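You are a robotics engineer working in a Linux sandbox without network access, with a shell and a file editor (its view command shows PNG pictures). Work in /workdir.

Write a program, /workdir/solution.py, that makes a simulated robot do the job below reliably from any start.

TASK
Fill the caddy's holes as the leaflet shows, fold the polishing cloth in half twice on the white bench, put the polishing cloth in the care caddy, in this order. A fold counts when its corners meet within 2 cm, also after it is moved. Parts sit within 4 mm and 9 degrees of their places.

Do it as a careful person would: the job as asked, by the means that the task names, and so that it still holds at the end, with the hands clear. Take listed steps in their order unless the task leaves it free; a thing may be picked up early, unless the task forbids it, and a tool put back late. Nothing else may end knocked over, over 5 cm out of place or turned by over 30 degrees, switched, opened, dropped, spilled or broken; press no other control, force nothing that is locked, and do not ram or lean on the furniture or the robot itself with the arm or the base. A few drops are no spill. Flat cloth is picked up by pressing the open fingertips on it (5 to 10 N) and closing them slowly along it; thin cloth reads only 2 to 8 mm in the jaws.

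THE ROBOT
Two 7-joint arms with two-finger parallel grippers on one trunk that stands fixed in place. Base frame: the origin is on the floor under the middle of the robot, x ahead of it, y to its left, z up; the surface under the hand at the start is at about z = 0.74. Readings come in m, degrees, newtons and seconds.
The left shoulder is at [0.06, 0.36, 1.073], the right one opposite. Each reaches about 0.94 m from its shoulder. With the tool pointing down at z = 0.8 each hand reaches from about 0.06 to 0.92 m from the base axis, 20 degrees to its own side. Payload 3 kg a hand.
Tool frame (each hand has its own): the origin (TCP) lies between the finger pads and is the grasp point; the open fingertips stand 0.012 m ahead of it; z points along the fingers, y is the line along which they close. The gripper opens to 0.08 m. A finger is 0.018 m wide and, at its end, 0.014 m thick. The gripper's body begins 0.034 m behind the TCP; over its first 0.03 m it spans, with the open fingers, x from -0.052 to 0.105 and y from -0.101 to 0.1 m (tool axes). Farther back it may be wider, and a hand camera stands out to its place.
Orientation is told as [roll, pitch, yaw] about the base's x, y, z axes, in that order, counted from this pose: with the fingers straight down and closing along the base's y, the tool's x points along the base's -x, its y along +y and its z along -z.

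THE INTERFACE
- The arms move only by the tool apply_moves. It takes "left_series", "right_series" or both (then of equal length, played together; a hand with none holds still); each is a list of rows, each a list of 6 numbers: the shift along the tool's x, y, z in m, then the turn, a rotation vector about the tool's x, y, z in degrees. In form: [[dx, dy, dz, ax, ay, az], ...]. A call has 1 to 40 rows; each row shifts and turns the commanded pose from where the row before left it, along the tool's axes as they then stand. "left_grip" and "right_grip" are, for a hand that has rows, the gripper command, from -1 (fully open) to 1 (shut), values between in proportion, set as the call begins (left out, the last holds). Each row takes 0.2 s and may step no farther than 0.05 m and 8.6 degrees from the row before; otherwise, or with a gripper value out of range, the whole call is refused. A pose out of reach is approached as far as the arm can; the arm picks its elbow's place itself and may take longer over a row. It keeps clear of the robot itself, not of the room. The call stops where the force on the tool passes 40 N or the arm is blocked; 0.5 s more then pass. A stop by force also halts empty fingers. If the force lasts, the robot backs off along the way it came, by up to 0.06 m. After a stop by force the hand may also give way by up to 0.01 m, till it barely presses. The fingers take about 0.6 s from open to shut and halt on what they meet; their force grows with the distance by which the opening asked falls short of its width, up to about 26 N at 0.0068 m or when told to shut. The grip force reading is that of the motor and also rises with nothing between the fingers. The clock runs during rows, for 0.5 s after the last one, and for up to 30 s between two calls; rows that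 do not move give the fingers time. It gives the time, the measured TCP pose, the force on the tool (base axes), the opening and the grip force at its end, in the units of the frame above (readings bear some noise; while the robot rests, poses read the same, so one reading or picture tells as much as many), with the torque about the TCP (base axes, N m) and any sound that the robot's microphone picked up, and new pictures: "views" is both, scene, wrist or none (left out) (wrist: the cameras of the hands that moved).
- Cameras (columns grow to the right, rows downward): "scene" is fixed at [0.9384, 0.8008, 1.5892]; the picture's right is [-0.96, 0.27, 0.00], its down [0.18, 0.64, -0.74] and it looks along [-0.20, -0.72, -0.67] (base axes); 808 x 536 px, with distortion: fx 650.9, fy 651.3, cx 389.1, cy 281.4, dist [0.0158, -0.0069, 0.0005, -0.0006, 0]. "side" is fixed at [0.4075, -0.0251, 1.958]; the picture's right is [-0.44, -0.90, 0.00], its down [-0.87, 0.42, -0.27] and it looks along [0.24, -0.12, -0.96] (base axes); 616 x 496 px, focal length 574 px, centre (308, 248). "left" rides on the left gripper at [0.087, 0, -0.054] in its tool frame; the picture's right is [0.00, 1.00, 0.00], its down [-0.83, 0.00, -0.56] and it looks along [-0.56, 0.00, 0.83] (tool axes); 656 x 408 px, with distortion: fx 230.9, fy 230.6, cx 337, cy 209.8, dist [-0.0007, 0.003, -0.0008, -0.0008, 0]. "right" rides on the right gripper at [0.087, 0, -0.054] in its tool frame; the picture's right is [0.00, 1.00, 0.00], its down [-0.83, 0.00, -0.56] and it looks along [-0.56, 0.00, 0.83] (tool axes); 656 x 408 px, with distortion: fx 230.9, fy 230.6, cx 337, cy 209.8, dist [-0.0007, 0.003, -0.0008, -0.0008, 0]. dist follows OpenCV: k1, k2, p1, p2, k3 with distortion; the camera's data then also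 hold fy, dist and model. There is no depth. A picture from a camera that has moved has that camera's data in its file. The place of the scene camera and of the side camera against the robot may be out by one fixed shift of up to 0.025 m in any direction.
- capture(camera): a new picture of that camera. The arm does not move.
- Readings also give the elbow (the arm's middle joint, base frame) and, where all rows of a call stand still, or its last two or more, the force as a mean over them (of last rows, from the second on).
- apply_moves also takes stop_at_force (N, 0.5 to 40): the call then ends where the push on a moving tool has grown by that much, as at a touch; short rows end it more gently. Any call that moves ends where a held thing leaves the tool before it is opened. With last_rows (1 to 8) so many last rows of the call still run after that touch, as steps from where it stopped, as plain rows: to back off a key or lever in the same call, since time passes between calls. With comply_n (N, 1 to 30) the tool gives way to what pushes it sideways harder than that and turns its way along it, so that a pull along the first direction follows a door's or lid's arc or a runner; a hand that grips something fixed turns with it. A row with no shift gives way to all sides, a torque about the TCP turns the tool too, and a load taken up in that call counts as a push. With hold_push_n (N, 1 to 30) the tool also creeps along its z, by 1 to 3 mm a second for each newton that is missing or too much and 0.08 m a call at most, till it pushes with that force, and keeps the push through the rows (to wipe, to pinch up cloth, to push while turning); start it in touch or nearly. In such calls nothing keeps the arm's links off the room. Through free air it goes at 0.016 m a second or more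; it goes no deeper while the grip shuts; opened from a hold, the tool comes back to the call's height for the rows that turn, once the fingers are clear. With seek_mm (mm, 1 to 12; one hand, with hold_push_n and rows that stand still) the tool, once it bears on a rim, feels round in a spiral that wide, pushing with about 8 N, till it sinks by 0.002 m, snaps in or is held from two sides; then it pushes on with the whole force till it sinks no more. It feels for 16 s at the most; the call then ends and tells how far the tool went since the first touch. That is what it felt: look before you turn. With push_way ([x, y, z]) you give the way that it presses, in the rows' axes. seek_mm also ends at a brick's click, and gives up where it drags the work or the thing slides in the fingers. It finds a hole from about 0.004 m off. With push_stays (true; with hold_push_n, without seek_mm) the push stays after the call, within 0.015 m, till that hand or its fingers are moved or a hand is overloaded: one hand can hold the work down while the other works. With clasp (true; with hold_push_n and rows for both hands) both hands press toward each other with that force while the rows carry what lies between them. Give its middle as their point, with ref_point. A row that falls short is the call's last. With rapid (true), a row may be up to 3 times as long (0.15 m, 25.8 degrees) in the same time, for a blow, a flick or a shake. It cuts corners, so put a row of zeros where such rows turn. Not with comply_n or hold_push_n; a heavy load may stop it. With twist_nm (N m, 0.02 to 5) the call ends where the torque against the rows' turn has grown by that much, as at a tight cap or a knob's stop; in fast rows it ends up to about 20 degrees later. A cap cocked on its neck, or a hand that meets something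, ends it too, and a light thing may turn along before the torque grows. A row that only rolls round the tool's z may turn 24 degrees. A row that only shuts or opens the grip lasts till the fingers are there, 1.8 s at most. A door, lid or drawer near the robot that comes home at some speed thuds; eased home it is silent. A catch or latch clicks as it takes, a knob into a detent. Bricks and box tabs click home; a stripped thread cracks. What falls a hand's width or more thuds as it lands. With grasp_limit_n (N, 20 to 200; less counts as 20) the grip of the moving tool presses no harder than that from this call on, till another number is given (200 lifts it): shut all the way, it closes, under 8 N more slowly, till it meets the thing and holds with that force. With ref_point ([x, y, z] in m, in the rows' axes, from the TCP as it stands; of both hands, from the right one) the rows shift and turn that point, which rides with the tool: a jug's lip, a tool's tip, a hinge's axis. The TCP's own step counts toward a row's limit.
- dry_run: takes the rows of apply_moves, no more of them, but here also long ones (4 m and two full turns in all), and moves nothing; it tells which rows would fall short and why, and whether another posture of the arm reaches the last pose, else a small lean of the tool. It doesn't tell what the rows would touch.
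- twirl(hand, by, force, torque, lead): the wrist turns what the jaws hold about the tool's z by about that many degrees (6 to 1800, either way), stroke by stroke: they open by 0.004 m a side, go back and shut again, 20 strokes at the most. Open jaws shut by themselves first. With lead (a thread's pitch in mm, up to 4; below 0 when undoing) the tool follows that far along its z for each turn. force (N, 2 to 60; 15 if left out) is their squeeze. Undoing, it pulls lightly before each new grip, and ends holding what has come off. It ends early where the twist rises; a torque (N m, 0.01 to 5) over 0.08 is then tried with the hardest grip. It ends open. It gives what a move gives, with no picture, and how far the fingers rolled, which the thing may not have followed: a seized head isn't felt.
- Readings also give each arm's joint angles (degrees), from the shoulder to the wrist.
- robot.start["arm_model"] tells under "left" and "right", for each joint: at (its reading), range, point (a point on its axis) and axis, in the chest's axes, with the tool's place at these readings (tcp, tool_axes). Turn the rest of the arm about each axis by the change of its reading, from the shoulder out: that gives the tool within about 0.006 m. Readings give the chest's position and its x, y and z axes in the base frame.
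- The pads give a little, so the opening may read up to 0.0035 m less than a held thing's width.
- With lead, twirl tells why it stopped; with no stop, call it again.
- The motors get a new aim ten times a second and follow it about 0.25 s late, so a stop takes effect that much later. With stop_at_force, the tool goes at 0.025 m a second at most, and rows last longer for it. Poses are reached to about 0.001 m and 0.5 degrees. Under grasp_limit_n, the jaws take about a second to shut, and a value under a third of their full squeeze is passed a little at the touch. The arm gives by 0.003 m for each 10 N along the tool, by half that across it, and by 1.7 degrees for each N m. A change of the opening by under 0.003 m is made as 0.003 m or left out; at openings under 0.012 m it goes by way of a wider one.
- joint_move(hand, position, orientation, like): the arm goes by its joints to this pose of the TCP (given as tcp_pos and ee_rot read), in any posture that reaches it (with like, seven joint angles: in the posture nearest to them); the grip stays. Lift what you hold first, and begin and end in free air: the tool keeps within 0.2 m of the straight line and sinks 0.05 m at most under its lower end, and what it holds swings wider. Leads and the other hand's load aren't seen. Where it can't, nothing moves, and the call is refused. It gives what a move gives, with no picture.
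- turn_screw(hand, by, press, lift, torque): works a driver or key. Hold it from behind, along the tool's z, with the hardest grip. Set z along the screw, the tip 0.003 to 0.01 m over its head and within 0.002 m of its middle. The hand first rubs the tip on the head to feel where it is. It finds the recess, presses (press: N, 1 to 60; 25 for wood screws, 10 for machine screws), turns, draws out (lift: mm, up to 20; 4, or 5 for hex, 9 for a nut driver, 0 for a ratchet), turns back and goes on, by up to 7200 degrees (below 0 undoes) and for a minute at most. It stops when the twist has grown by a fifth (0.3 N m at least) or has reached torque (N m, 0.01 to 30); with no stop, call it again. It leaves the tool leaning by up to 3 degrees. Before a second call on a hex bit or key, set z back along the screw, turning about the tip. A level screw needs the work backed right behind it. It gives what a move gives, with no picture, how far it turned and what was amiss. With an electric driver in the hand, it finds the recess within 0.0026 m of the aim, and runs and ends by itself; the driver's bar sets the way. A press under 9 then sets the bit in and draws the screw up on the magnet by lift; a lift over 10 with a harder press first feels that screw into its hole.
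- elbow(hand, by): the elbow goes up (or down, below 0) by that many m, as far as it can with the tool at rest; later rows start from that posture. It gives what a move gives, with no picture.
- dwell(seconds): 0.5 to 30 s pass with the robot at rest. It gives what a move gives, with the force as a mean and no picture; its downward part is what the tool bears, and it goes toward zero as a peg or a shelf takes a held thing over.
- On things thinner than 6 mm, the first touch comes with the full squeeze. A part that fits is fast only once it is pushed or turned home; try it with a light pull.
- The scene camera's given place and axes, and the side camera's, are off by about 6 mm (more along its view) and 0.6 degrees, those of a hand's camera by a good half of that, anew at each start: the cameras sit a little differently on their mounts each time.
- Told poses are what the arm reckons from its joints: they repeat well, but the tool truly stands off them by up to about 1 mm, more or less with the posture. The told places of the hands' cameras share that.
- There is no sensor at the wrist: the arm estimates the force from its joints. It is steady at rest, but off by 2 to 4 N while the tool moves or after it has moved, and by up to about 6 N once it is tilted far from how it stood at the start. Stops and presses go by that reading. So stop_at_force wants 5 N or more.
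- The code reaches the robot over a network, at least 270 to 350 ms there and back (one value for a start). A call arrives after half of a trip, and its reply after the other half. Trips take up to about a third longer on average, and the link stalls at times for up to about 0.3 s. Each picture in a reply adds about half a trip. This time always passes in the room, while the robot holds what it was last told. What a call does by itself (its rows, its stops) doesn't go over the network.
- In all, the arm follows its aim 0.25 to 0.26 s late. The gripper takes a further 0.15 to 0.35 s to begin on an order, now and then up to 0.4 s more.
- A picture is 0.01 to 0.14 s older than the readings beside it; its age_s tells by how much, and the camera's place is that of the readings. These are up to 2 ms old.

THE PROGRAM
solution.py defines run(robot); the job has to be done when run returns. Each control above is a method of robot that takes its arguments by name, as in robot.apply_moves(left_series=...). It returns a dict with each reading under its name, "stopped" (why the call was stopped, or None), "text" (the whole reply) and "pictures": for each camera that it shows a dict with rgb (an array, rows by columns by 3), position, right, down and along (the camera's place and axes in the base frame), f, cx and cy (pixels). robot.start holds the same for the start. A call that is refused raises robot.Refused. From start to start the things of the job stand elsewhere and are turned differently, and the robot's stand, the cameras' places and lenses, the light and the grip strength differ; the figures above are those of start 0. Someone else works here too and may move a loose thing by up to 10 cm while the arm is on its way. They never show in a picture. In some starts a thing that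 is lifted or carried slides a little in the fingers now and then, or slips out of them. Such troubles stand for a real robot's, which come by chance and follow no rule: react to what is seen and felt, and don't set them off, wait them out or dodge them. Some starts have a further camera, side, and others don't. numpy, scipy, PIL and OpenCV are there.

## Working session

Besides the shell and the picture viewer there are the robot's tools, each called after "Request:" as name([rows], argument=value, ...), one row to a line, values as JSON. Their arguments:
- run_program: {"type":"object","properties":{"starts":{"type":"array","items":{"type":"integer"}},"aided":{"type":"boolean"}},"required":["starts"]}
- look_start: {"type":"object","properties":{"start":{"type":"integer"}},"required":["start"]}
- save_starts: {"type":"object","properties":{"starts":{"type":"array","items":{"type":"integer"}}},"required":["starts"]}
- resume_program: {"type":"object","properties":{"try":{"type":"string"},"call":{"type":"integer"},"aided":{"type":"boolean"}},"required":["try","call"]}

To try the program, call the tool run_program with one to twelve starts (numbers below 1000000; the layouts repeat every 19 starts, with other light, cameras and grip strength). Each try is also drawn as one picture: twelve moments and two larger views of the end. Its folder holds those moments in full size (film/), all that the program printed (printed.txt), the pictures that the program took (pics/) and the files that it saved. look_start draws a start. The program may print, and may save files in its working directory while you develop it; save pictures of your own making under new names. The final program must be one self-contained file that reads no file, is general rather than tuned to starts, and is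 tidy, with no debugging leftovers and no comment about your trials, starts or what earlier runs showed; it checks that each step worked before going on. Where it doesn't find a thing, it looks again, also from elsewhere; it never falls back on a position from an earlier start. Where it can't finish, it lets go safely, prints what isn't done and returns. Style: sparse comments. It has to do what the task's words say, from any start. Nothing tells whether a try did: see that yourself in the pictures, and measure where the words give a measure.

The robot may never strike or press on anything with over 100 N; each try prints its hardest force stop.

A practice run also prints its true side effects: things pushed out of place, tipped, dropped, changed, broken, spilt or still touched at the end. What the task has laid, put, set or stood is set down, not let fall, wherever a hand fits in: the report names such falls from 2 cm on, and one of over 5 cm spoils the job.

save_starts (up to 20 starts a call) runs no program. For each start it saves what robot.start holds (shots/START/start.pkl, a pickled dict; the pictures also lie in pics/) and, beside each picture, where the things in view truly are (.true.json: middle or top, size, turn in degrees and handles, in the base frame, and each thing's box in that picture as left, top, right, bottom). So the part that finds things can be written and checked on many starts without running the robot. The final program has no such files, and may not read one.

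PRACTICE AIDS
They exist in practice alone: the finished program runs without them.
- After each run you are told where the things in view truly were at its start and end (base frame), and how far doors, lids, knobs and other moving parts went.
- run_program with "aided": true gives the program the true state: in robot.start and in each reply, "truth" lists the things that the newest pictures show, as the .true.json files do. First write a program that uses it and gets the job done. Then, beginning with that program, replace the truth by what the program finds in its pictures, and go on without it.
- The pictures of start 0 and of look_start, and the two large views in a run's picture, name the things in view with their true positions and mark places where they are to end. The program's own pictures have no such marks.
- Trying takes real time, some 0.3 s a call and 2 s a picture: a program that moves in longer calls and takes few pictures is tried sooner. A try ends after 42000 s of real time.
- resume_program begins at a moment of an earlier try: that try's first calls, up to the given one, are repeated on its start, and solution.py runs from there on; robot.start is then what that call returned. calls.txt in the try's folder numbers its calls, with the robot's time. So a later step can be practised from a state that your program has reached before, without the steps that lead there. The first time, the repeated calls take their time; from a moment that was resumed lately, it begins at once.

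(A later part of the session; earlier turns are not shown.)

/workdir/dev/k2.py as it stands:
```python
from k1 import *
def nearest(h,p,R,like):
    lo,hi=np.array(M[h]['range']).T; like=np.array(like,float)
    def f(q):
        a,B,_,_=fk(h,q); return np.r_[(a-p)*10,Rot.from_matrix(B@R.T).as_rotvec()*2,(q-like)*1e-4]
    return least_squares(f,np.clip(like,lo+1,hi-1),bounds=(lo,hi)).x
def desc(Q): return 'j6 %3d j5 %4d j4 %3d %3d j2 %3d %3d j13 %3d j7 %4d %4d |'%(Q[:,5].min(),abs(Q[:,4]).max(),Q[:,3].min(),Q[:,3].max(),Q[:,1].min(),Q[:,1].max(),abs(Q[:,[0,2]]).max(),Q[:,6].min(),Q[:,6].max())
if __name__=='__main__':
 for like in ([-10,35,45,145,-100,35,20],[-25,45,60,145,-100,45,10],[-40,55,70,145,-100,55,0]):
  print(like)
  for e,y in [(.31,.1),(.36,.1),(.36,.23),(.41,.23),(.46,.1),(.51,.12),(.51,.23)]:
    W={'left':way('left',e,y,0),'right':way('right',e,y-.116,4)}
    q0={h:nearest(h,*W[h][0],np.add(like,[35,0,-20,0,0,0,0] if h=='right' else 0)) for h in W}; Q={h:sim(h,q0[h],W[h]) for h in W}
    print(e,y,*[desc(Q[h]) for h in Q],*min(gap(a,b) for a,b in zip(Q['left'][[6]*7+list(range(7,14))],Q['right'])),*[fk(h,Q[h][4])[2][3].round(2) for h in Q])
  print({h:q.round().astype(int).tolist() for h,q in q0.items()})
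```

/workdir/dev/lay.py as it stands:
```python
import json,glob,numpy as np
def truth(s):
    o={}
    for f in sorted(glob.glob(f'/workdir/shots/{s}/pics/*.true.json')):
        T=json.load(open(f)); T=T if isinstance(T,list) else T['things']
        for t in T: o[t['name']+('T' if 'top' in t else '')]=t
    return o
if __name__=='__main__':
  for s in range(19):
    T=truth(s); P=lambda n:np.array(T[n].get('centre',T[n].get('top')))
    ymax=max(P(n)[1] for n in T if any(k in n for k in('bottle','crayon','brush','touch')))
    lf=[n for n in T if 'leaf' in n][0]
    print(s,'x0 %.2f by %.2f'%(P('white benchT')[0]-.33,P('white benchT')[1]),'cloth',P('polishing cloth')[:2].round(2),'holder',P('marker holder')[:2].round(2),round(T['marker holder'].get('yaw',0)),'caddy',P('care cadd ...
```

```bash
cd /workdir; cat src/f_cloth.py; cat dev/z_full.py dev/var.py dev/dbg.py
```

```text
# Fingertip paths as advance and height in m, then the share of the scooping roll.
LAY = [(0, 0.135), (0.02, 0.118), (0.045, 0.098), (0.07, 0.075), (0.095, 0.05), (0.118, 0.026), (0.135, 0.012), (0.145, 0.008)]
PEEL = [(0.001, 0.023, 0.9), (0.005, 0.058, 0.7), (0.016, 0.095, 0.4), (0.038, 0.124, 0.15), (0.07, 0.133, 0)]
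ARC = [(-0.111, 0.116), (-0.08, 0.1), (-0.058, 0.081), (-0.038, 0.06), (-0.022, 0.039), (-0.01, 0.019), (-0.003, 0.006), (0, 0)]
HANG = [(0.005, 0.025, 0.9), (0.02, 0.06, 0.7), (0.05, 0.1, 0.4), (0.07, 0.135, 0.15), (0.08, 0.17, 0), (0.08, 0.29, 0)]
DRAPE = [(-0.148, 0.128), (-0.118, 0.118), (-0.088, 0.102), (-0.063, 0.082), (-0.04, 0.056), (-0.023, 0.03), (-0.011, 0.01), (0, 0)]
SIDE, LAYER = 0.302, 0.0009
ROLL, LEAN = 28, 5
OVERHANG, GAP = 0.021, 0.007
INSET, SPAN, SHORT, LAND, ASIDE = 0.016, 0.114, 0.004, 0.012, 0.03
LL, LR, STRETCH, BIAS = 0, 0, 0.0, 0.0015  #D


def by_tips(p, R):
    return p - TIP * R[:, 2], R


def astride(middle, yaw, half=0.131, u=0):
    """Both hands back to back on a line, the left one toward that bearing."""
    half += STRETCH * u  #D
    return {"left": by_tips(middle + heading(yaw) * half, ori(yaw - 180, LL * u)), "right": by_tips(middle - heading(yaw) * half, ori(yaw, LR * u))}


def sideways(hand, roll=0.0, lean=0.0):
    """Jaws closing along x with the camera outward; a roll tips the fingers away from the robot."""
    return about(Y, -ROLL * roll) @ ori(90 if hand == "right" else -90, lean)


def measures(c, length, width, within):
    """Whether the corners span a rectangle of that size."""
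    sides = np.sort(norm(c - np.roll(c, 1, 0)))
    return abs(sides - [width, width, length, length]).max() < within


class Folder(Filler):
    """Folds the cloth and lays it in the caddy's tray."""

    def together(self, stands, **options):
        self.follow({h: [s[h] for s in stands] for h in stands[0]}, **options)
        return not self.reading["stopped"] and all(self.near(h, goal, 0.012) for h, goal in stands[-1].items())

    def has_cloth(self, hands, layers):
        return all(self.width(h) > (layers - 0.6) * LAYER for h in hands)

    def release(self, hands, opening=0.04):
        DBG.tag = 'loose'  #D
        self.rest(hands, 3, grip=opening)
        self.shift(hands, Z * 0.14, step=0.02)

    def see_cloth(self, yaw=90, z=1.0, level=FLAT):
        """The cloth's border from above."""
        for _ in range(5):
            if self.cloth is None:
                self.cloth = rough_cloth(self.look(SURVEY + [((0.55, 0.15, 1.05), 60)]))
                continue
            view = self.look([(at(self.cloth + heading(yaw) * 0.02, z), yaw)], lean=-20)[0]
            border, area = outline(view, self.cloth, level)
            before, self.cloth = self.cloth, border.mean(0) if area > 0.008 else None
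            if self.cloth is not None and norm(self.cloth - before) < 0.04:
                return border
        raise Trouble("the cloth was not found")

    def drag(self, p, yaw, to, turn=0.0):
        """Press the right hand's open fingertips on the cloth and slide it."""
        DBG.tag = 'drag'  #D
        self.travel("right", at(p, 0.8), ori(yaw), grip=0.08)
        self.go("right", at(p, FLAT + TIP + 0.008), ori(yaw), step=0.02)
        self.rest(["right"], 5, hold_push_n=5)
        z = self.pose("right")[0][2]
        way = [(at(q, z), ori(yaw + turn)) for q in (p + 0.3 * (to - p), to)]
        self.follow({"right": way}, step=0.008, turn=4, hold_push_n=5)
        self.shift(["right"], Z * 0.08, step=0.02)
        self.cloth = at(to, FLAT) + about(Z, turn) @ at(self.cloth - p, 0)

    def lift_middle(self):
        """Pinch both ends of the flat cloth's middle line and lift it; return that line's middle and bearing."""
        for _ in range(6):
            DBG.tag = 'flat'  #D
            border = self.see_cloth(180, 1.04)
            c = corners(border, 0)
            DBG.cloth('flat', c)  #D
            if not measures(c, SIDE, SIDE, 0.04):
                raise Trouble("the cloth does not lie flat")
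            yaw = bearing(c[0] + c[3] - c[1] - c[2])
            middle = c.mean(0) + heading(yaw - 90) * BIAS
            lack = 0.012 - ease("right", *astride(middle, yaw)["right"])
            if lack > 0:
                spot = c[1] + unit(middle - c[1]) * 0.075
                self.drag(spot, yaw + 45, spot + unit(c[1] - middle) * (lack + 0.015))
                continue
            for hand in ("right", "left"):
                self.elbow_out(hand)
            DBG.tag = 'pinch'  #D
            for hand in ("right", "left"):
                self.travel(hand, *astride(at(middle, 0.9), yaw, 0.14)[hand], grip=0.04)
            self.together([astride(middle + Z * 0.05, yaw)] * 3, views="wrist")
            if unmoved(self.view("right"), border) and self.together([astride(middle + Z * 0.001, yaw)], step=0.02):
                for count, opening in ((3, None), (1, 0.028), (1, 0.016), (4, 0.0)):
                    self.rest(HANDS, count, grip=opening, hold_push_n=7)
                L('# held', mm([self.width(h) for h in HANDS]))  #D
                way = [astride(middle + Z * z, yaw) for z in (0.015, 0.04, 0.075, 0.11, 0.145, 0.16)]
                if max(map(self.width, HANDS)) < 3.3 * LAYER and self.has_cloth(HANDS, 2):
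                    DBG.tag = 'hoist'  #D
                    if self.together(way) and self.has_cloth(HANDS, 2):
                        return middle, yaw
                    self.together([astride(middle + Z * 0.008, yaw)], step=0.02)
            L('# pinch again')  #D
            self.release(HANDS, 0.05)
        raise Trouble("the cloth could not be pinched")

    def lane(self):
        """y of the strip's fold: clear of the other things and within the left arm's reach."""
        balls = self.balls()
        balls = balls[(balls[:, 0] < self.edge + 0.38) & (balls[:, 2] > BENCH)]
        y = (balls[:, 1] + balls[:, 3] + np.where(balls[:, 2] > HOLDER_TOP, 0.12, 0.043)).max(initial=-0.02)
        while ease("left", *astride(np.array([self.edge + 0.135, y, FLAT]), 0)["left"]) < 0.02 and y < 0.2:
            y += 0.005
        return y

    def first_fold(self):
        """Lift the middle line and lay the doubled cloth down with one end over the bench's edge."""
        DBG.tag = 'filled'  #D
        self.renew(self.look_at((at(self.caddy, 0) + at(self.holder, 0)) / 2, z=1.04))
        middle, yaw = self.lift_middle()
        hem = np.array([self.edge - OVERHANG + 0.154, self.lane() + 0.155, FLAT])
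        way = [astride(middle + (hem + Y * 0.02 - middle) * u + Z * 0.16, yaw * (1 - u), u=u) for u in np.linspace(0, 1, 14)[1:]]
        turned = self.together(way + way[-1:] * 3, views="wrist")
        DBG.cloth('hoist')  #D
        DBG.tag = 'lay'  #D
        if not (turned and self.together([astride(hem - Y * u + Z * z, 0, u=1) for u, z in LAY])):
            raise Trouble("the doubled cloth could not be laid down")
        self.release(HANDS, 0.05)
        (left, _), (right, _) = self.pose("left"), self.pose("right")
        DBG.tag = 'apart'  #D
        self.together([{"left": (left + a, ori(turn - 180)), "right": (right + b, ori(turn))} for a, b, turn in (
            ([0, 0.08, 0.02], [0, -0.04, 0.06], 10), ([-0.02, 0.2, 0.05], [0.04, -0.06, 0.08], 50), ([-0.06, 0.28, 0.08], [0.1, -0.06, 0.1], 90))])
        self.cloth = hem - Y * 0.08

    def overhang(self, border, y):
        return self.edge - border[abs(border[:, 1] - y) < 0.008, 0].min(initial=1)

    def scoop(self, spots, lean, layers):
        """Slip a finger under the cloth where it overhangs the bench's edge, at a y for each hand, and close on it."""
        def stand(out, z, opening=0.08):
            turns = {h: sideways(h, 1, lean) for h in spots}
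            return {h: by_tips(np.array([self.edge - GAP - out, spots[h], FLAT + z]) + R[:, 1] * np.sign(R[0, 1]) * opening / 2, R)
                    for h, R in turns.items()}

        for hand in spots:
            self.elbow_out(hand)
        DBG.tag = 'to scoop'  #D
        ready = self.together([stand(0.0, 0.17), stand(0.03, 0.04), stand(0.03, -0.005), stand(0.022, -0.025)], step=0.025, turn=5, views="wrist")
        DBG.tag = 'scoop'  #D
        if ready and self.together([stand(0.001, -0.024), stand(0, 0.003)], step=0.005):
            for opening in (0.062, 0.044, 0.026):
                self.together([stand(0, 0.003, opening)], step=0.004, grip=opening)
            self.rest(spots, 1, grip=0.013)
            self.rest(spots, 3, grip=0.0, views="wrist")
            L('# scooped', mm([self.width(h) for h in spots]))  #D
            if self.has_cloth(spots, layers):
                return True
            self.rest(spots, 3, grip=0.02)
            self.together([stand(0.03, 0.015, 0.02)], step=0.006)
        self.release(spots)
        return False

    def second_fold(self):
        """Take the strip's near corners and lay them on the far ones."""
        for _ in range(8):
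            DBG.tag = 'strip'  #D
            border = self.see_cloth()
            c = corners(border, 0)
            DBG.cloth('strip', c)  #D
            if not measures(c, SIDE, SIDE / 2, 0.03):
                raise Trouble("the first fold did not come out even")
            skew, y = bearing(c[2] + c[3] - c[0] - c[1]), c[0, 1] - INSET
            over = [self.overhang(border, y), self.overhang(border, y - SPAN)]
            L('# over', mm(over), 'skew %.1f' % skew, 'edge err', mm(self.edge - DBG.edge()))  #D
            if abs(skew) > 4 or abs(np.subtract(over, OVERHANG)).max() > 0.006:
                turn = -skew if abs(skew) > 4 else np.degrees(np.arctan2(over[1] - over[0], SPAN))
                length = (over[0] + over[1]) / 2 + self.cloth[0] - self.edge if abs(skew) <= 4 else SIDE / 2
                goal = [self.edge - OVERHANG + length, np.clip(self.cloth[1], self.lane() + 0.07, self.lane() + 0.09), FLAT]
                self.drag(self.cloth, 90 + skew, np.array(goal), turn)
            elif self.scoop({"right": y - SPAN, "left": y}, LEAN, 2):
                break
        else:
            raise Trouble("the strip's corners could not be gripped")

        def stand(p, roll=0.0):
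            return {h: by_tips(p - Y * SPAN * (h == "right"), sideways(h, roll, LEAN)) for h in HANDS}

        start, pull = np.array([self.edge - GAP, y, FLAT]), 0.0
        DBG.cloth('scooped', origin=start)  #D
        while ease("right", *stand(start + X * (0.265 - pull))["right"]) < 0.015 and pull < 0.08:
            pull += 0.005
        DBG.tag = 'lift'  #D
        way = [stand(start + X * (u - pull * z / 0.133) + Z * z, roll) for u, z, roll in PEEL]
        lifted = self.together(way + way[-1:] * 2, step=0.02, views="wrist")
        border, area = outline(self.view("right"), start + X * 0.2)
        if not (lifted and area and self.has_cloth(HANDS, 2)):
            raise Trouble("the strip's corners could not be lifted")
        far = corner(border, 45)
        DBG.cloth('lifted %.3f' % pull, origin=far)  #D
        end = far - X * (over[0] - GAP + SHORT) - Y * (INSET + 0.001) + Z * LAND
        DBG.tag = 'arc'  #D
        self.together([stand(end + X * u + Z * z) for u, z in ARC], step=0.02, views="wrist")
        DBG.cloth('landed', origin=far)  #D
        self.release(HANDS)
        self.cloth = far - [0.075, 0.075, 0]

    def take_square(self):
        """Turn the square's loose edges to the robot, slide them over the bench's edge and grip them."""
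        DBG.tag = 'square'  #D
        c = corners(self.see_cloth(z=0.95), 0)
        DBG.cloth('square', c)  #D
        if not measures(c, SIDE / 2, SIDE / 2, 0.03):
            raise Trouble("the second fold did not come out even")
        yaw = bearing(c[3] - c[0])
        spot = (c[0] + c[3]) / 2 + heading(yaw - 90) * 0.045
        self.drag(spot, yaw + 90, np.array([self.edge + 0.045 - OVERHANG, self.lane() + 0.085, FLAT]), 90 - yaw)
        for _ in range(8):
            DBG.tag = 'edge'  #D
            border = self.see_cloth(z=0.95)
            c = corners(border, 0)
            middle, skew = (c[0] + c[1]) / 2, bearing(c[0] - c[1]) - 90
            over = self.overhang(border, middle[1] + ASIDE)
            DBG.cloth('edge %.1f skew %.1f' % (over * 1000, skew), origin=np.array([self.edge, middle[1] + ASIDE, FLAT]))  #D
            if abs(over - OVERHANG) > 0.004 or abs(skew) > 10:
                spot = middle + heading(skew) * max(0.045, 0.03 + over)
                self.drag(spot, 180 + skew, spot + X * (over - OVERHANG), -skew * (abs(skew) > 10))
            elif self.scoop({"right": middle[1] + ASIDE}, 0, 4):
                return np.array([self.edge - GAP, middle[1] + ASIDE, FLAT + 0.003]), over - GAP
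        raise Trouble("the folded cloth could not be gripped")

    def lay_in_tray(self):
        tips, flap = self.take_square()
        DBG.cloth('scooped4', origin=tips)  #D
        DBG.tag = 'hang'  #D
        self.follow({"right": [by_tips(tips + X * u + Z * z, sideways("right", roll)) for u, z, roll in HANG]}, step=0.025, views="wrist")
        DBG.cloth('hung')  #D
        for _ in range(3):
            caddy = self.caddy
            middle = at(caddy, TRAY + LAND) - heading(caddy[2]) * 0.03
            yaw = caddy[2] % 180
            R = ori(yaw)
            end = middle + R[:, 1] * (0.08 - flap) + heading(yaw) * ASIDE
            way = [by_tips(end + R[:, 1] * u + Z * z, R) for u, z in DRAPE]
            DBG.tag = 'carry'  #D
            over = at(way[0][0], 1.05), R
            self.follow({"right": sweep("right", self.pose("right"), over)[1:] + [over] * 3}, step=0.03, views="wrist")
            self.renew([self.view("right")])
            if self.caddy is caddy:
                break
        DBG.tag = 'tray'  #D
        self.follow({"right": [(at(way[0][0], 0.93), R)] * 3 + way}, step=0.02, views="wrist")
        DBG.cloth('down')  #D
        self.release(["right"])
        self.cloth = middle
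        DBG.tag = 'end'  #D
        border = self.see_cloth(yaw, 0.97, TRAY + 0.005)
        DBG.cloth('END %s %s' % (mm((border.mean(0) - middle) @ R[:, :2]), round(wrap(yaw - caddy[2]))))  #D


def run(robot):
    try:
        no = int(os.getcwd().split('start')[-1]); V = VAR[no % len(VAR)]; globals().update(V); L(V)
        job = Folder(robot); DBG.tag = 'start'; DBG.see(robot.start); DBG.tag = 'survey'
        job.survey()
        for name in KINDS if PARTS else []:
            try: job.stow(name); DBG.part('seated %.0f' % job.reading['clock'], name, hole_place(job.caddy, name, SOCKET), Z, 0)
            except Trouble: L('!! crash', traceback.format_exc()); job.rest(HANDS, 2, grip=.08); break
        job.first_fold(); job.second_fold(); job.lay_in_tray(); job.park('right'); L('## clock', job.reading['clock'])
    except Exception: L('!! crash', traceback.format_exc())


PARTS = True
VAR = [{}, dict(LR=-4, ASIDE=.015), dict(LL=4, ASIDE=0.0, LEAN=3), dict(LL=-4, LEAN=7, SPAN=.11), dict(STRETCH=.003, ASIDE=.015, SHORT=.007), dict(BIAS=0.0, STRETCH=-.003, ASIDE=0.0)]


import os, pickle, time, traceback  #D
np.set_printoptions(precision=4, suppress=True, linewidth=200)  #D
def L(*a): print(*a, file=open('log.txt', 'a'))  #D
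def mm(v): return np.round(np.asarray(v) * 1000, 1).tolist()  #D
class DBG:  #D
    T = {}; rec = []; tag = ''  #D
    @staticmethod  #D
    def see(r):  #D
        for t in r.get('truth') or []: DBG.T[t['name'] + ('T' if 'top' in t else '')] = t  #D
        if r.get('pictures'):  #D
            DBG.rec.append({'tag': DBG.tag, 'truth': dict(DBG.T), 'seen': [t['name'] for t in r.get('truth') or []], 'pics': {c: {k: v for k, v in p.items() if k != 'rgb'} for c, p in r['pictures'].items()}, **{k: v for k, v in r.items() if k.startswith(('left_', 'right_'))}})  #D
            pickle.dump(DBG.rec, open('rec.pkl', 'wb'))  #D
    @staticmethod  #D
    def call(r, rows):  #D
        DBG.see(r)  #D
        for h in rows: L(' ', DBG.tag, h[0], r[h + '_tcp_pos'], r[h + '_ee_rot'], 'F', r[h + '_contact_force'], 'w', r[h + '_grip_width'], r['clock'], 'J', np.round(r[h + '_joint angles']).astype(int).tolist(), '!! ' + r['stopped'] if r['stopped'] else '', [l for l in r['text'].split('\n') if 'sound' in l or 'heard' in l] or '')  #D
    @staticmethod  #D
    def true(name): return next(t for n, t in DBG.T.items() if all(w in n for w in name.split()) and ('holder' in name or 'holder' not in n) and 'centre' in t)  #D
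    @staticmethod  #D
    def part(tag, name, foot, axis, q):  #D
        try: t = DBG.true(name); e = mm(foot + axis * height(name) / 2 - t['centre']), t['tilt']  #D
        except Exception: e = foot  #D
        L('#', tag, name, e, None if axis is None else round(axis[2], 2), round(q, 2))  #D
    @staticmethod  #D
    def hole(name, p):  #D
        if DBG.T: t = DBG.true('caddy'); L('# hole', name, mm((p - hole_place((*t['centre'][:2], t['yaw'] + 90), name))[:2]))  #D
    @staticmethod  #D
    def place(name, p):  #D
        if DBG.T and p is not None: t = DBG.true(name); p = mm(p[:2] - t['centre'][:2]), round((p[2] - t['yaw']) % 180 - 90, 1)  #D
        L('# place', DBG.tag, name, p, round(float(DBG.box), 2))  #D
    @staticmethod  #D
    def edge(): return DBG.T['white benchT']['top'][0] - .35 if DBG.T else 0  #D
    @staticmethod  #D
    def cloth(tag, seen=None, origin=None):  #D
        mi = lambda v: str(np.round(np.asarray(v) * 1000).astype(int).tolist()).replace(' ', '')  #D
        T = DBG.T.get('polishing cloth')  #D
        if not T: return L('##', tag, '' if seen is None else mi(seen[:, :2]))  #D
        C = np.array(T['own_corners']); D = max(norm(a - c) for a in C for c in C)  #D
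        if tag == 'flat': return L('## flat', mi((seen - C)[:, :2]))  #D
        if tag == 'strip': return L('## strip near', mi(C[[1, 2]] - seen[0]), 'far', mi(C[[0, 3]] - seen[3]), 'over', mi(DBG.edge() - C[[1, 2], 0]), 'seen', mi((seen - seen[0])[1:, :2]), mi(seen[0, 1]))  #D
        L('##', tag, mi(C - (at(C[3], .741) if origin is None else origin)), T['top_z'], T['lies_open'], 'D', mi(D))  #D
```

```bash
cd /workdir; cat dev/rep.py dev/fake2.py dev/fake.py; ls runs | tail -30; df -h /workdir | tail -1
```

```text
# rep.py RUN [starts]: short report; stops after the second "short"/stall
import sys,glob,re
run=sys.argv[1]; W=int(sys.argv[2]) if len(sys.argv)>2 else 150
for d in [f'/workdir/runs/{run}_start{s}' for s in sys.argv[3:]] or sorted(glob.glob(f'/workdir/runs/{run}_start*')):
    L=open(d+'/log.txt').read().split('\n'); n=int(d.split('start')[-1]); print('==',n,'L%d'%(n%19),L[0][:W] if L[0].startswith('{') else ''); bad=0; probes=0
    for i,l in enumerate(L):
        if l.startswith('# probe'): probes+= not re.search(r' 0 0 ',l)
        if l.startswith('!! crash'): print('CRASH',[x.strip()[:120] for x in L[i:i+30] if re.match(r'\S*(Trouble|Error|Refused)',x)][:1],[x.strip()[-30:] for x in L[i:i+14] if 'File' in x][-1:],'probes',probes)
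        elif l.startswith('!! short') or ('!! stopped' in l and 'changed by' not in l):
            bad+=1
            if bad<3: print(l[:W] if l[0]=='!' else ' '.join(l.split()[:2])+l[l.index(' w '):][:W])
        elif bad<3 and (l.startswith(('##','# over','# scooped','# pinch','# note')) or re.match(r'# held \[\S+, \S+\]$',l)): print(l[:W].lstrip('# '))
# cloth phase on a joint-level stand-in with made-up outlines: python dev/fake2.py STARTS
import sys,pickle,os,numpy as np,importlib.util
sys.path.insert(0,'/workdir/dev')
from lay import truth
from k2 import step,nearest,fk,gap,caps
src=open('/workdir/dev/fake.py').read(); exec(src[src.index('from scipy'):src.index('os.makedirs')].replace('n=int(sys.argv[1])',''))
sp=importlib.util.spec_from_file_location('s','/workdir/solution.py'); m=importlib.util.module_from_spec(sp); sp.loader.exec_module(m)
class G(F):
    def __init__(s): F.__init__(s); s.q={h:np.array(s.start[h+'_joint angles']) for h in m.HANDS}; s.bad={}; s.g={}; s.low=(9,); s.wide=0
    def note(s,h):
        q=s.q[h]; cp=caps(h,q); s.low=min(s.low,*[(round(min(cp[k][0][2],cp[k][1][2])-cp[k][2],3),k,h,m.DBG.tag) for k in('up','fore')]); s.wide=max(s.wide,round(abs(cp['fore'][0][1]),2))
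        for k,b in (('j6',q[5]<12),('j5',abs(q[4])>155),('j4',q[3]>171 or q[3]<15),('j2',abs(q[1])>96),('j13',abs(q[[0,2]]).max()>155),('j7',not -200<q[6]<112)):
            if b: s.bad.setdefault(m.DBG.tag+' '+h[0],set()).add(k)
    def apply_moves(s,**k):
        for i in range(len(k.get('left_series') or k['right_series'])):
            r=F.apply_moves(s,**{a:(v[i:i+1] if 'series' in a else v) for a,v in k.items()}); r['clock']-=.8
            for h in m.HANDS:
                if h+'_series' in k: s.q[h]=step(h,s.q[h],np.array(r[h+'_tcp_pos']),Rot.from_euler('xyz',r[h+'_ee_rot'],degrees=True).as_matrix()@R0,2); s.note(h); r[h+'_joint angles']=s.q[h]
            if i%3==0:
                g_=gap(s.q['left'],s.q['right'])
                if g_[0]<.03:
                    s.g[m.DBG.tag]=min(s.g.get(m.DBG.tag,(1,)),g_)
        if k.get('right_grip')==1 and len(k['right_series'])==3 and 'left_grip' not in k: r['right_grip_width']=.0036
        r['clock']+=.8; return r
    def joint_move(s,hand,position,orientation,like):
        s.q[hand]=nearest(hand,np.array(position),m.ori(orientation[2]),like); s.r[hand+'_joint angles']=s.q[hand]; return s.r
def poly(C): return np.vstack([np.linspace(a,b,200) for a,b in zip(C,np.roll(C,-1,0))])
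def rect(x0,x1,y0,y1): return poly(np.array([[x0,y1,m.FLAT],[x0,y0,m.FLAT],[x1,y0,m.FLAT],[x1,y1,m.FLAT]]))
for n in map(int,sys.argv[1:]):
    os.makedirs(f'/tmp/f_start{n}',exist_ok=True); os.chdir(f'/tmp/f_start{n}'); open('log.txt','w'); T=truth(n%19); st={'shift':0}
    def survey(j):
        st['j']=j; j.edge=T['white benchT']['top'][0]-.35; c=T['care caddy']; j.caddy=np.r_[c['centre'][:2],c['yaw']+90]; h=T['marker holder']; j.holder=np.r_[h['centre'][:2],h['yaw']+90]
        j.seated=list(m.KINDS); j.cloth=np.array(T['polishing cloth']['centre'])
    def outline(view,near,*a):
        j=st['j']; t=m.DBG.tag; e=j.edge; y=j.lane()
        if t=='flat': return poly(np.array(T['polishing cloth']['own_corners']))+st['shift'],.09
        if t=='strip': return rect(e-.02,e+.284,y,y+.15),.044
        if t=='lift': x=j.pose('left')[0][0]; return rect(x+.02,x+.185,y,y+.15),.02
        return rect(j.cloth[0]-.075,j.cloth[0]+.075,j.cloth[1]-.075,j.cloth[1]+.075),.022
    drag=m.Folder.drag
    def d2(j,p,yaw,to,turn=0):
        if m.DBG.tag=='flat': st['shift']=st['shift']+to-p
        drag(j,p,yaw,to,turn)
    m.Folder.survey=survey; m.outline=outline; m.unmoved=lambda *a:True; m.PARTS=False; m.Folder.drag=d2; m.View=lambda *a:None; m.Folder.renew=lambda *a:None; m.VAR=[{}]
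    g=G(); m.run(g); m.Folder.drag=drag
    L=open('log.txt').read(); print(n,'lane %.3f'%st['j'].lane(),{k:' '.join(v) for k,v in g.bad.items()},{k:(float(v[0]),*v[1:]) for k,v in g.g.items()},g.low,g.wide,L[L.index('!! crash'):] if '!! crash' in L else L.split('\n')[-2])
# kinematic stand-in to catch programming errors: python dev/fake.py START
import sys,pickle,os,numpy as np,importlib.util
sys.path.insert(0,'/workdir/dev')
from lay import truth
from scipy.spatial.transform import Rotation as Rot
R0=np.diag([-1.,1,-1]); n=int(sys.argv[1])
class F:
    class Refused(Exception): pass
    def __init__(s):
        s.start=pickle.load(open(f'/workdir/shots/{n%19}/start.pkl','rb')); s.start['truth']=list(truth(n%19).values()); s.r=dict(s.start)
    def dry_run(s,**k):
        assert len(next(iter(k.values())))<=40; return {'text':'every row is in reach'}
    def apply_moves(s,**k):
        r=s.r=dict(s.r); r['stopped']=None; r['text']=''; r['pictures']={c:p for c,p in s.start['pictures'].items() if c in('left','right')} if k.get('views') else {}; ls={len(k[h+'_series']) for h in('left','right') if h+'_series' in k}; assert len(ls)==1 and 1<=min(ls)<=40,ls
        for h in('left','right'):
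            if h+'_series' not in k: continue
            p=np.array(r[h+'_tcp_pos']); R=Rot.from_euler('xyz',r[h+'_ee_rot'],degrees=True).as_matrix()@R0
            for w in k[h+'_series']:
                assert np.linalg.norm(w[:3])<=.05 and np.linalg.norm(w[3:])<=8.6
                p=p+R@w[:3]; R=R@Rot.from_rotvec(w[3:],degrees=True).as_matrix()
            r[h+'_tcp_pos']=p.round(4).tolist(); r[h+'_ee_rot']=Rot.from_matrix(R@R0).as_euler('xyz',degrees=True).round(1).tolist()
            if h+'_grip' in k: assert abs(k[h+'_grip'])<=1; r[h+'_grip_width']=max(.002,round((1-k[h+'_grip'])*.04,4))
        r['clock']+=.2*min(ls)+.8; return r
os.makedirs(f'/tmp/f_start{n}',exist_ok=True); os.chdir(f'/tmp/f_start{n}'); open('log.txt','w')
sp=importlib.util.spec_from_file_location('s','/workdir/solution.py'); m=importlib.util.module_from_spec(sp); sp.loader.exec_module(m); m.run(F())
print(''.join(l for l in open('log.txt') if len(sys.argv)>2 or not l.startswith(' ') or 'File' in l))
023_start393
023_start394
023_start395
023_start396
023_start397
023_start398
024_start400
024_start401
024_start402
024_start404
024_start405
024_start407
024_start409
024_start411
024_start412
024_start414
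024_start415
024_start416
025_start472
025_start491
025_start510
025_start529
025_start548
025_start567
025_start586
025_start605
025_start624
025_start643
025_start662
025_start681
/dev/vda        252G  2.2G   79G   3% /
```

View /workdir/start0/pics/000_scene.png

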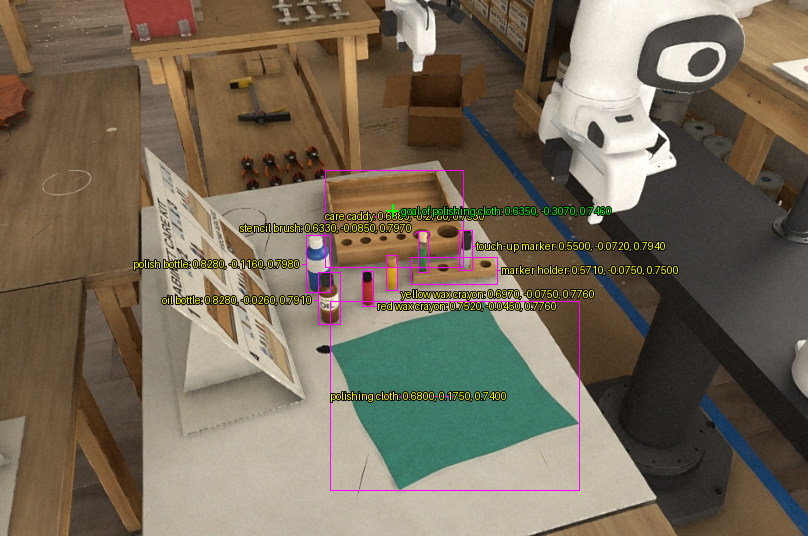

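```bash
cd /workdir; cat dev/v13.py dev/v14.py; cat dev/z_parts.py; cat dev/tags.py; python dev/rep.py 024 170 400 407 | cut -c1-200
```

```text
import sys,json,cv2,numpy as np,importlib.util,os,time
sys.path.insert(0,'/workdir/dev'); os.chdir('/tmp')
from tags import pics
sp=importlib.util.spec_from_file_location('s','/workdir/solution.py'); m=importlib.util.module_from_spec(sp); sp.loader.exec_module(m)
def view(x,h='right'):
    p=dict(x['pics'][h]); p['rgb']=cv2.imread(f"{x['dir']}/pics/{x['no']}_{h}.png")[...,::-1]
    R=m.Rot.from_euler('xyz',x[h+'_ee_rot'],degrees=True).as_matrix()@m.DOWN
    return m.View(p,np.zeros(6),(np.array(x[h+'_tcp_pos']),R),x[h+'_grip_width'])
if __name__=='__main__':
  rng=np.random.default_rng(0)
  for s in (400,401,402,404,405,407,409,412,415):
    r=pics('024',s); c=[x for x in r if x['tag']=='carry'][0]; t=c['truth']['care caddy']; T=np.r_[t['centre'][:2],t['yaw']+90]; h=c['truth']['marker holder']; H=np.r_[h['centre'][:2],h['yaw']+90]
    for nm,V in (('carry',[view(c)]),('filled',[view(x) for x in r if x['tag']=='filled'])):
        o=[]
        for k in range(4):
            last=T+np.r_[m.heading(rng.uniform(0,360))[:2]*(.002,.03,.06,.09)[k],0]; g=m.rough_caddy(V,[],last)
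            o.append(('same' if g is last else np.round((g-T)*[1000,1000,1]).astype(int).tolist(),round(float(m.DBG.box),2),round(float(m.DBG.old),2)))
        g=m.find_box(V,m.HOLDER_TOP,m.HOLDER,H,beside=T)
        print(s,nm,*o,g is H)
from v13 import *
for s in (400,401,402,404,405,407,409,411,412,414,415,416):
    r=pics('024',s); F=[x for x in r if x['tag']=='filled']; t=F[0]['truth']['care caddy']; T=np.r_[t['centre'][:2],t['yaw']+90]; V=[view(x) for x in F]
    S=[view(x) for x in r if x['tag']=='survey'][:5]
    print(s,[[round(float(m.refine_part(W,n,m.hole_place(T,n,m.SOCKET),m.Z,.004)[2]),2) for n in m.KINDS] for W in (V,S)])


def run(robot):
    try:
        job = Filler(robot); DBG.tag = 'start'; DBG.see(robot.start); DBG.tag = 'survey'
        job.survey()
        for name in KINDS:
            job.stow(name); DBG.part('## seated %.0f' % job.reading['clock'], name, hole_place(job.caddy, name, SOCKET), Z, 0)
        job.park('right')
    except Exception: L('!! crash', traceback.format_exc())
# tags.py OUT cols w RUN tag:cam[:k][:crop] starts...
import sys,cv2,glob,pickle,numpy as np
sys.path.insert(0,'/workdir/dev')
from mont import tile
def pics(run,start):
    d=f'/workdir/runs/{run}_start{start}'; r=pickle.load(open(d+'/rec.pkl','rb'))
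    nos=sorted({f.split('/')[-1][:-4].split('_')[0] for f in glob.glob(d+'/pics/*.png')},key=int)
    for x,n in zip(r,nos): x['no']=n; x['dir']=d
    return r
def get(run,start,tag,cam,k=-1):
    c=[x for x in pics(run,start) if x['tag']==tag and cam in x['pics']]
    if not c or k>=len(c): return None
    return c[k],cv2.imread(f"{c[k]['dir']}/pics/{c[k]['no']}_{cam}.png")
if __name__=='__main__':
    out,cols,w,run=sys.argv[1],int(sys.argv[2]),int(sys.argv[3]),sys.argv[4]; ims=[]
    for s in sys.argv[6:]:
        for spec in sys.argv[5].split(','):
            p=spec.split(':'); g=get(run,s,p[0],p[1],int(p[2]) if len(p)>2 and p[2] else -1)
            im=g[1] if g else np.zeros((408,656,3),np.uint8)
            if len(p)>3: x0,y0,x1,y1=map(int,p[3].split('.')); im=cv2.resize(im[y0:y1,x0:x1],None,fx=2,fy=2,interpolation=cv2.INTER_CUBIC)
            cv2.putText(im,f'{s} {p[0]}',(5,20),0,0.7,(0,255,255),2); ims.append(im)
    cv2.imwrite(out,tile(ims,cols,w,int(w*ims[0].shape[0]/ims[0].shape[1])))
== 400 L1 {'STRETCH': 0.003, 'ASIDE': 0.015, 'SHORT': 0.007}
flat [[0,-1],[-2,-1],[2,-2],[1,-2]]
held [1.9, 1.9]
hoist [[12,6,25],[-290,8,26],[-291,0,26],[0,0,27]] 0.917 0.08 D 303
!! short loose [([4.5, 3.2, 1.9], 0), ([-2.3, 1.5, -2.0], 1)]
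strip near [[2,1,-1],[-3,-9,-6]] far [[2,1,-1],[-9,-6,-1]] over [14,19] seen [[-16,-151],[296,-154],[303,-2]] 124
over [19.0, 28.0] skew -0.5 edge err 0.9
strip near [[2,2,-1],[-3,-8,-7]] far [[1,2,-1],[-8,-7,-1]] over [18,23] seen [[-6,-152],[305,-134],[303,18]] 119
over [22.0, 23.0] skew 3.3 edge err 0.9
scooped [2.3, 2.3]
scooped [[288,30,-1],[2,18,27],[1,5,27],[279,21,-1]] 0.769 0.51 D 289
lifted 0.000 [[3,3,-1],[-176,-18,153],[-176,-30,154],[-2,-9,-1]] 0.896 0.34 D 239
landed [[12,0,-1],[-22,0,32],[-22,-13,32],[5,-11,-1]] 0.774 0.26 D 49
square [[7,11,0],[4,13,1],[1,7,3],[0,0,0]] 0.76 0.28 D 14
edge 17.7 skew 1.4 [[-20,66,-1],[-22,63,-1],[-16,60,2],[-9,60,-2]] 0.759 0.28 D 13
scooped [2.7]
edge 14.6 skew 0.4 [[-16,65,-1],[-18,63,0],[-13,59,1],[-5,58,-2]] 0.759 0.28 D 14
edge 15.7 skew 0.3 [[-17,66,-1],[-19,63,0],[-17,59,1],[-6,58,-2]] 0.759 0.28 D 14
edge 18.4 skew 0.2 [[-20,66,-2],[-22,63,-1],[-20,59,1],[-9,58,-2]] 0.759 0.27 D 14
scooped [3.0]
edge 18.0 skew -0.9 [[-18,65,-1],[-21,62,-1],[-19,57,1],[-8,57,-2]] 0.759 0.27 D 14
scooped [3.0]
edge 16.7 skew -1.1 [[-17,65,-1],[-20,61,0],[-18,56,1],[-7,56,-2]] 0.759 0.27 D 14
edge 21.4 skew -0.7 [[-22,66,-4],[-24,63,-4],[-22,58,-2],[-12,57,-3]] 0.759 0.27 D 13
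scooped [3.4]
scooped4 [[-9,66,11],[-8,62,19],[-3,57,24],[-2,56,2]] 0.772 0.25 D 22
hung [[2,10,307],[13,8,309],[27,1,311],[0,0,294]] 1.052 0.09 D 32
down [[-7,3,36],[-6,9,39],[-1,16,41],[0,0,18]] 0.782 0.25 D 28
END [-6.9, 27.3] -180 [[-8,-4,6],[-8,-1,7],[-1,-1,9],[0,0,6]] 0.761 0.27 D 9
clock 559.0
== 407 L8 {'BIAS': 0.0, 'STRETCH': -0.003, 'ASIDE': 0.0}
down polish w 0.023 80.3 J [20, 58, 12, 75, -38, 14, -148] !! stopped in row 1 (right hand): the force on the tool passed its limit at 40 N (the readings are from after the stop); t
flat [[-1,-1],[0,-1],[-1,1],[1,-1]]
held [1.9, 1.9]
hoist [[10,18,24],[-293,34,25],[-298,32,23],[0,0,30]] 0.915 0.11 D 308
strip near [[2,2,0],[-2,-3,-6]] far [[1,2,-1],[-5,-10,-1]] over [13,17] seen [[-11,-145],[300,-148],[304,2]] 236
over [17.0, 26.0] skew -0.1 edge err 2.3
scooped [2.2, 2.1]
scooped [[294,20,-1],[4,15,23],[4,10,23],[288,8,-1]] 0.77 0.51 D 291
lifted 0.000 [[2,4,-1],[-182,-8,149],[-183,-13,149],[0,-11,-1]] 0.896 0.33 D 239
landed [[9,2,0],[-14,-2,28],[-15,-7,29],[4,-12,-1]] 0.774 0.25 D 39
square [[4,14,0],[9,11,0],[5,9,2],[0,0,0]] 0.759 0.27 D 15
edge 13.0 skew 1.1 [[-22,75,-2],[-20,79,-1],[-18,75,1],[-8,72,-2]] 0.76 0.27 D 14
edge 19.6 skew -0.4 [[-27,75,-10],[-26,79,-7],[-24,75,-4],[-14,72,-5]] 0.76 0.27 D 14
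scooped [3.2]
scooped4 [[-18,72,10],[-17,76,11],[-10,76,18],[-7,69,1]] 0.774 0.25 D 19
hung [[28,16,308],[61,11,292],[66,7,300],[0,0,291]] 1.054 0.09 D 67
down [[17,-14,31],[-17,17,46],[17,56,73],[0,0,21]] 0.814 0.21 D 82
!! short loose [([-2.7, -0.2, -5.1], 0)]
END [4.3, 20.7] -180 [[-6,-13,12],[-7,2,3],[-10,48,50],[0,0,8]] 0.797 0.23 D 72
clock 478.1
```

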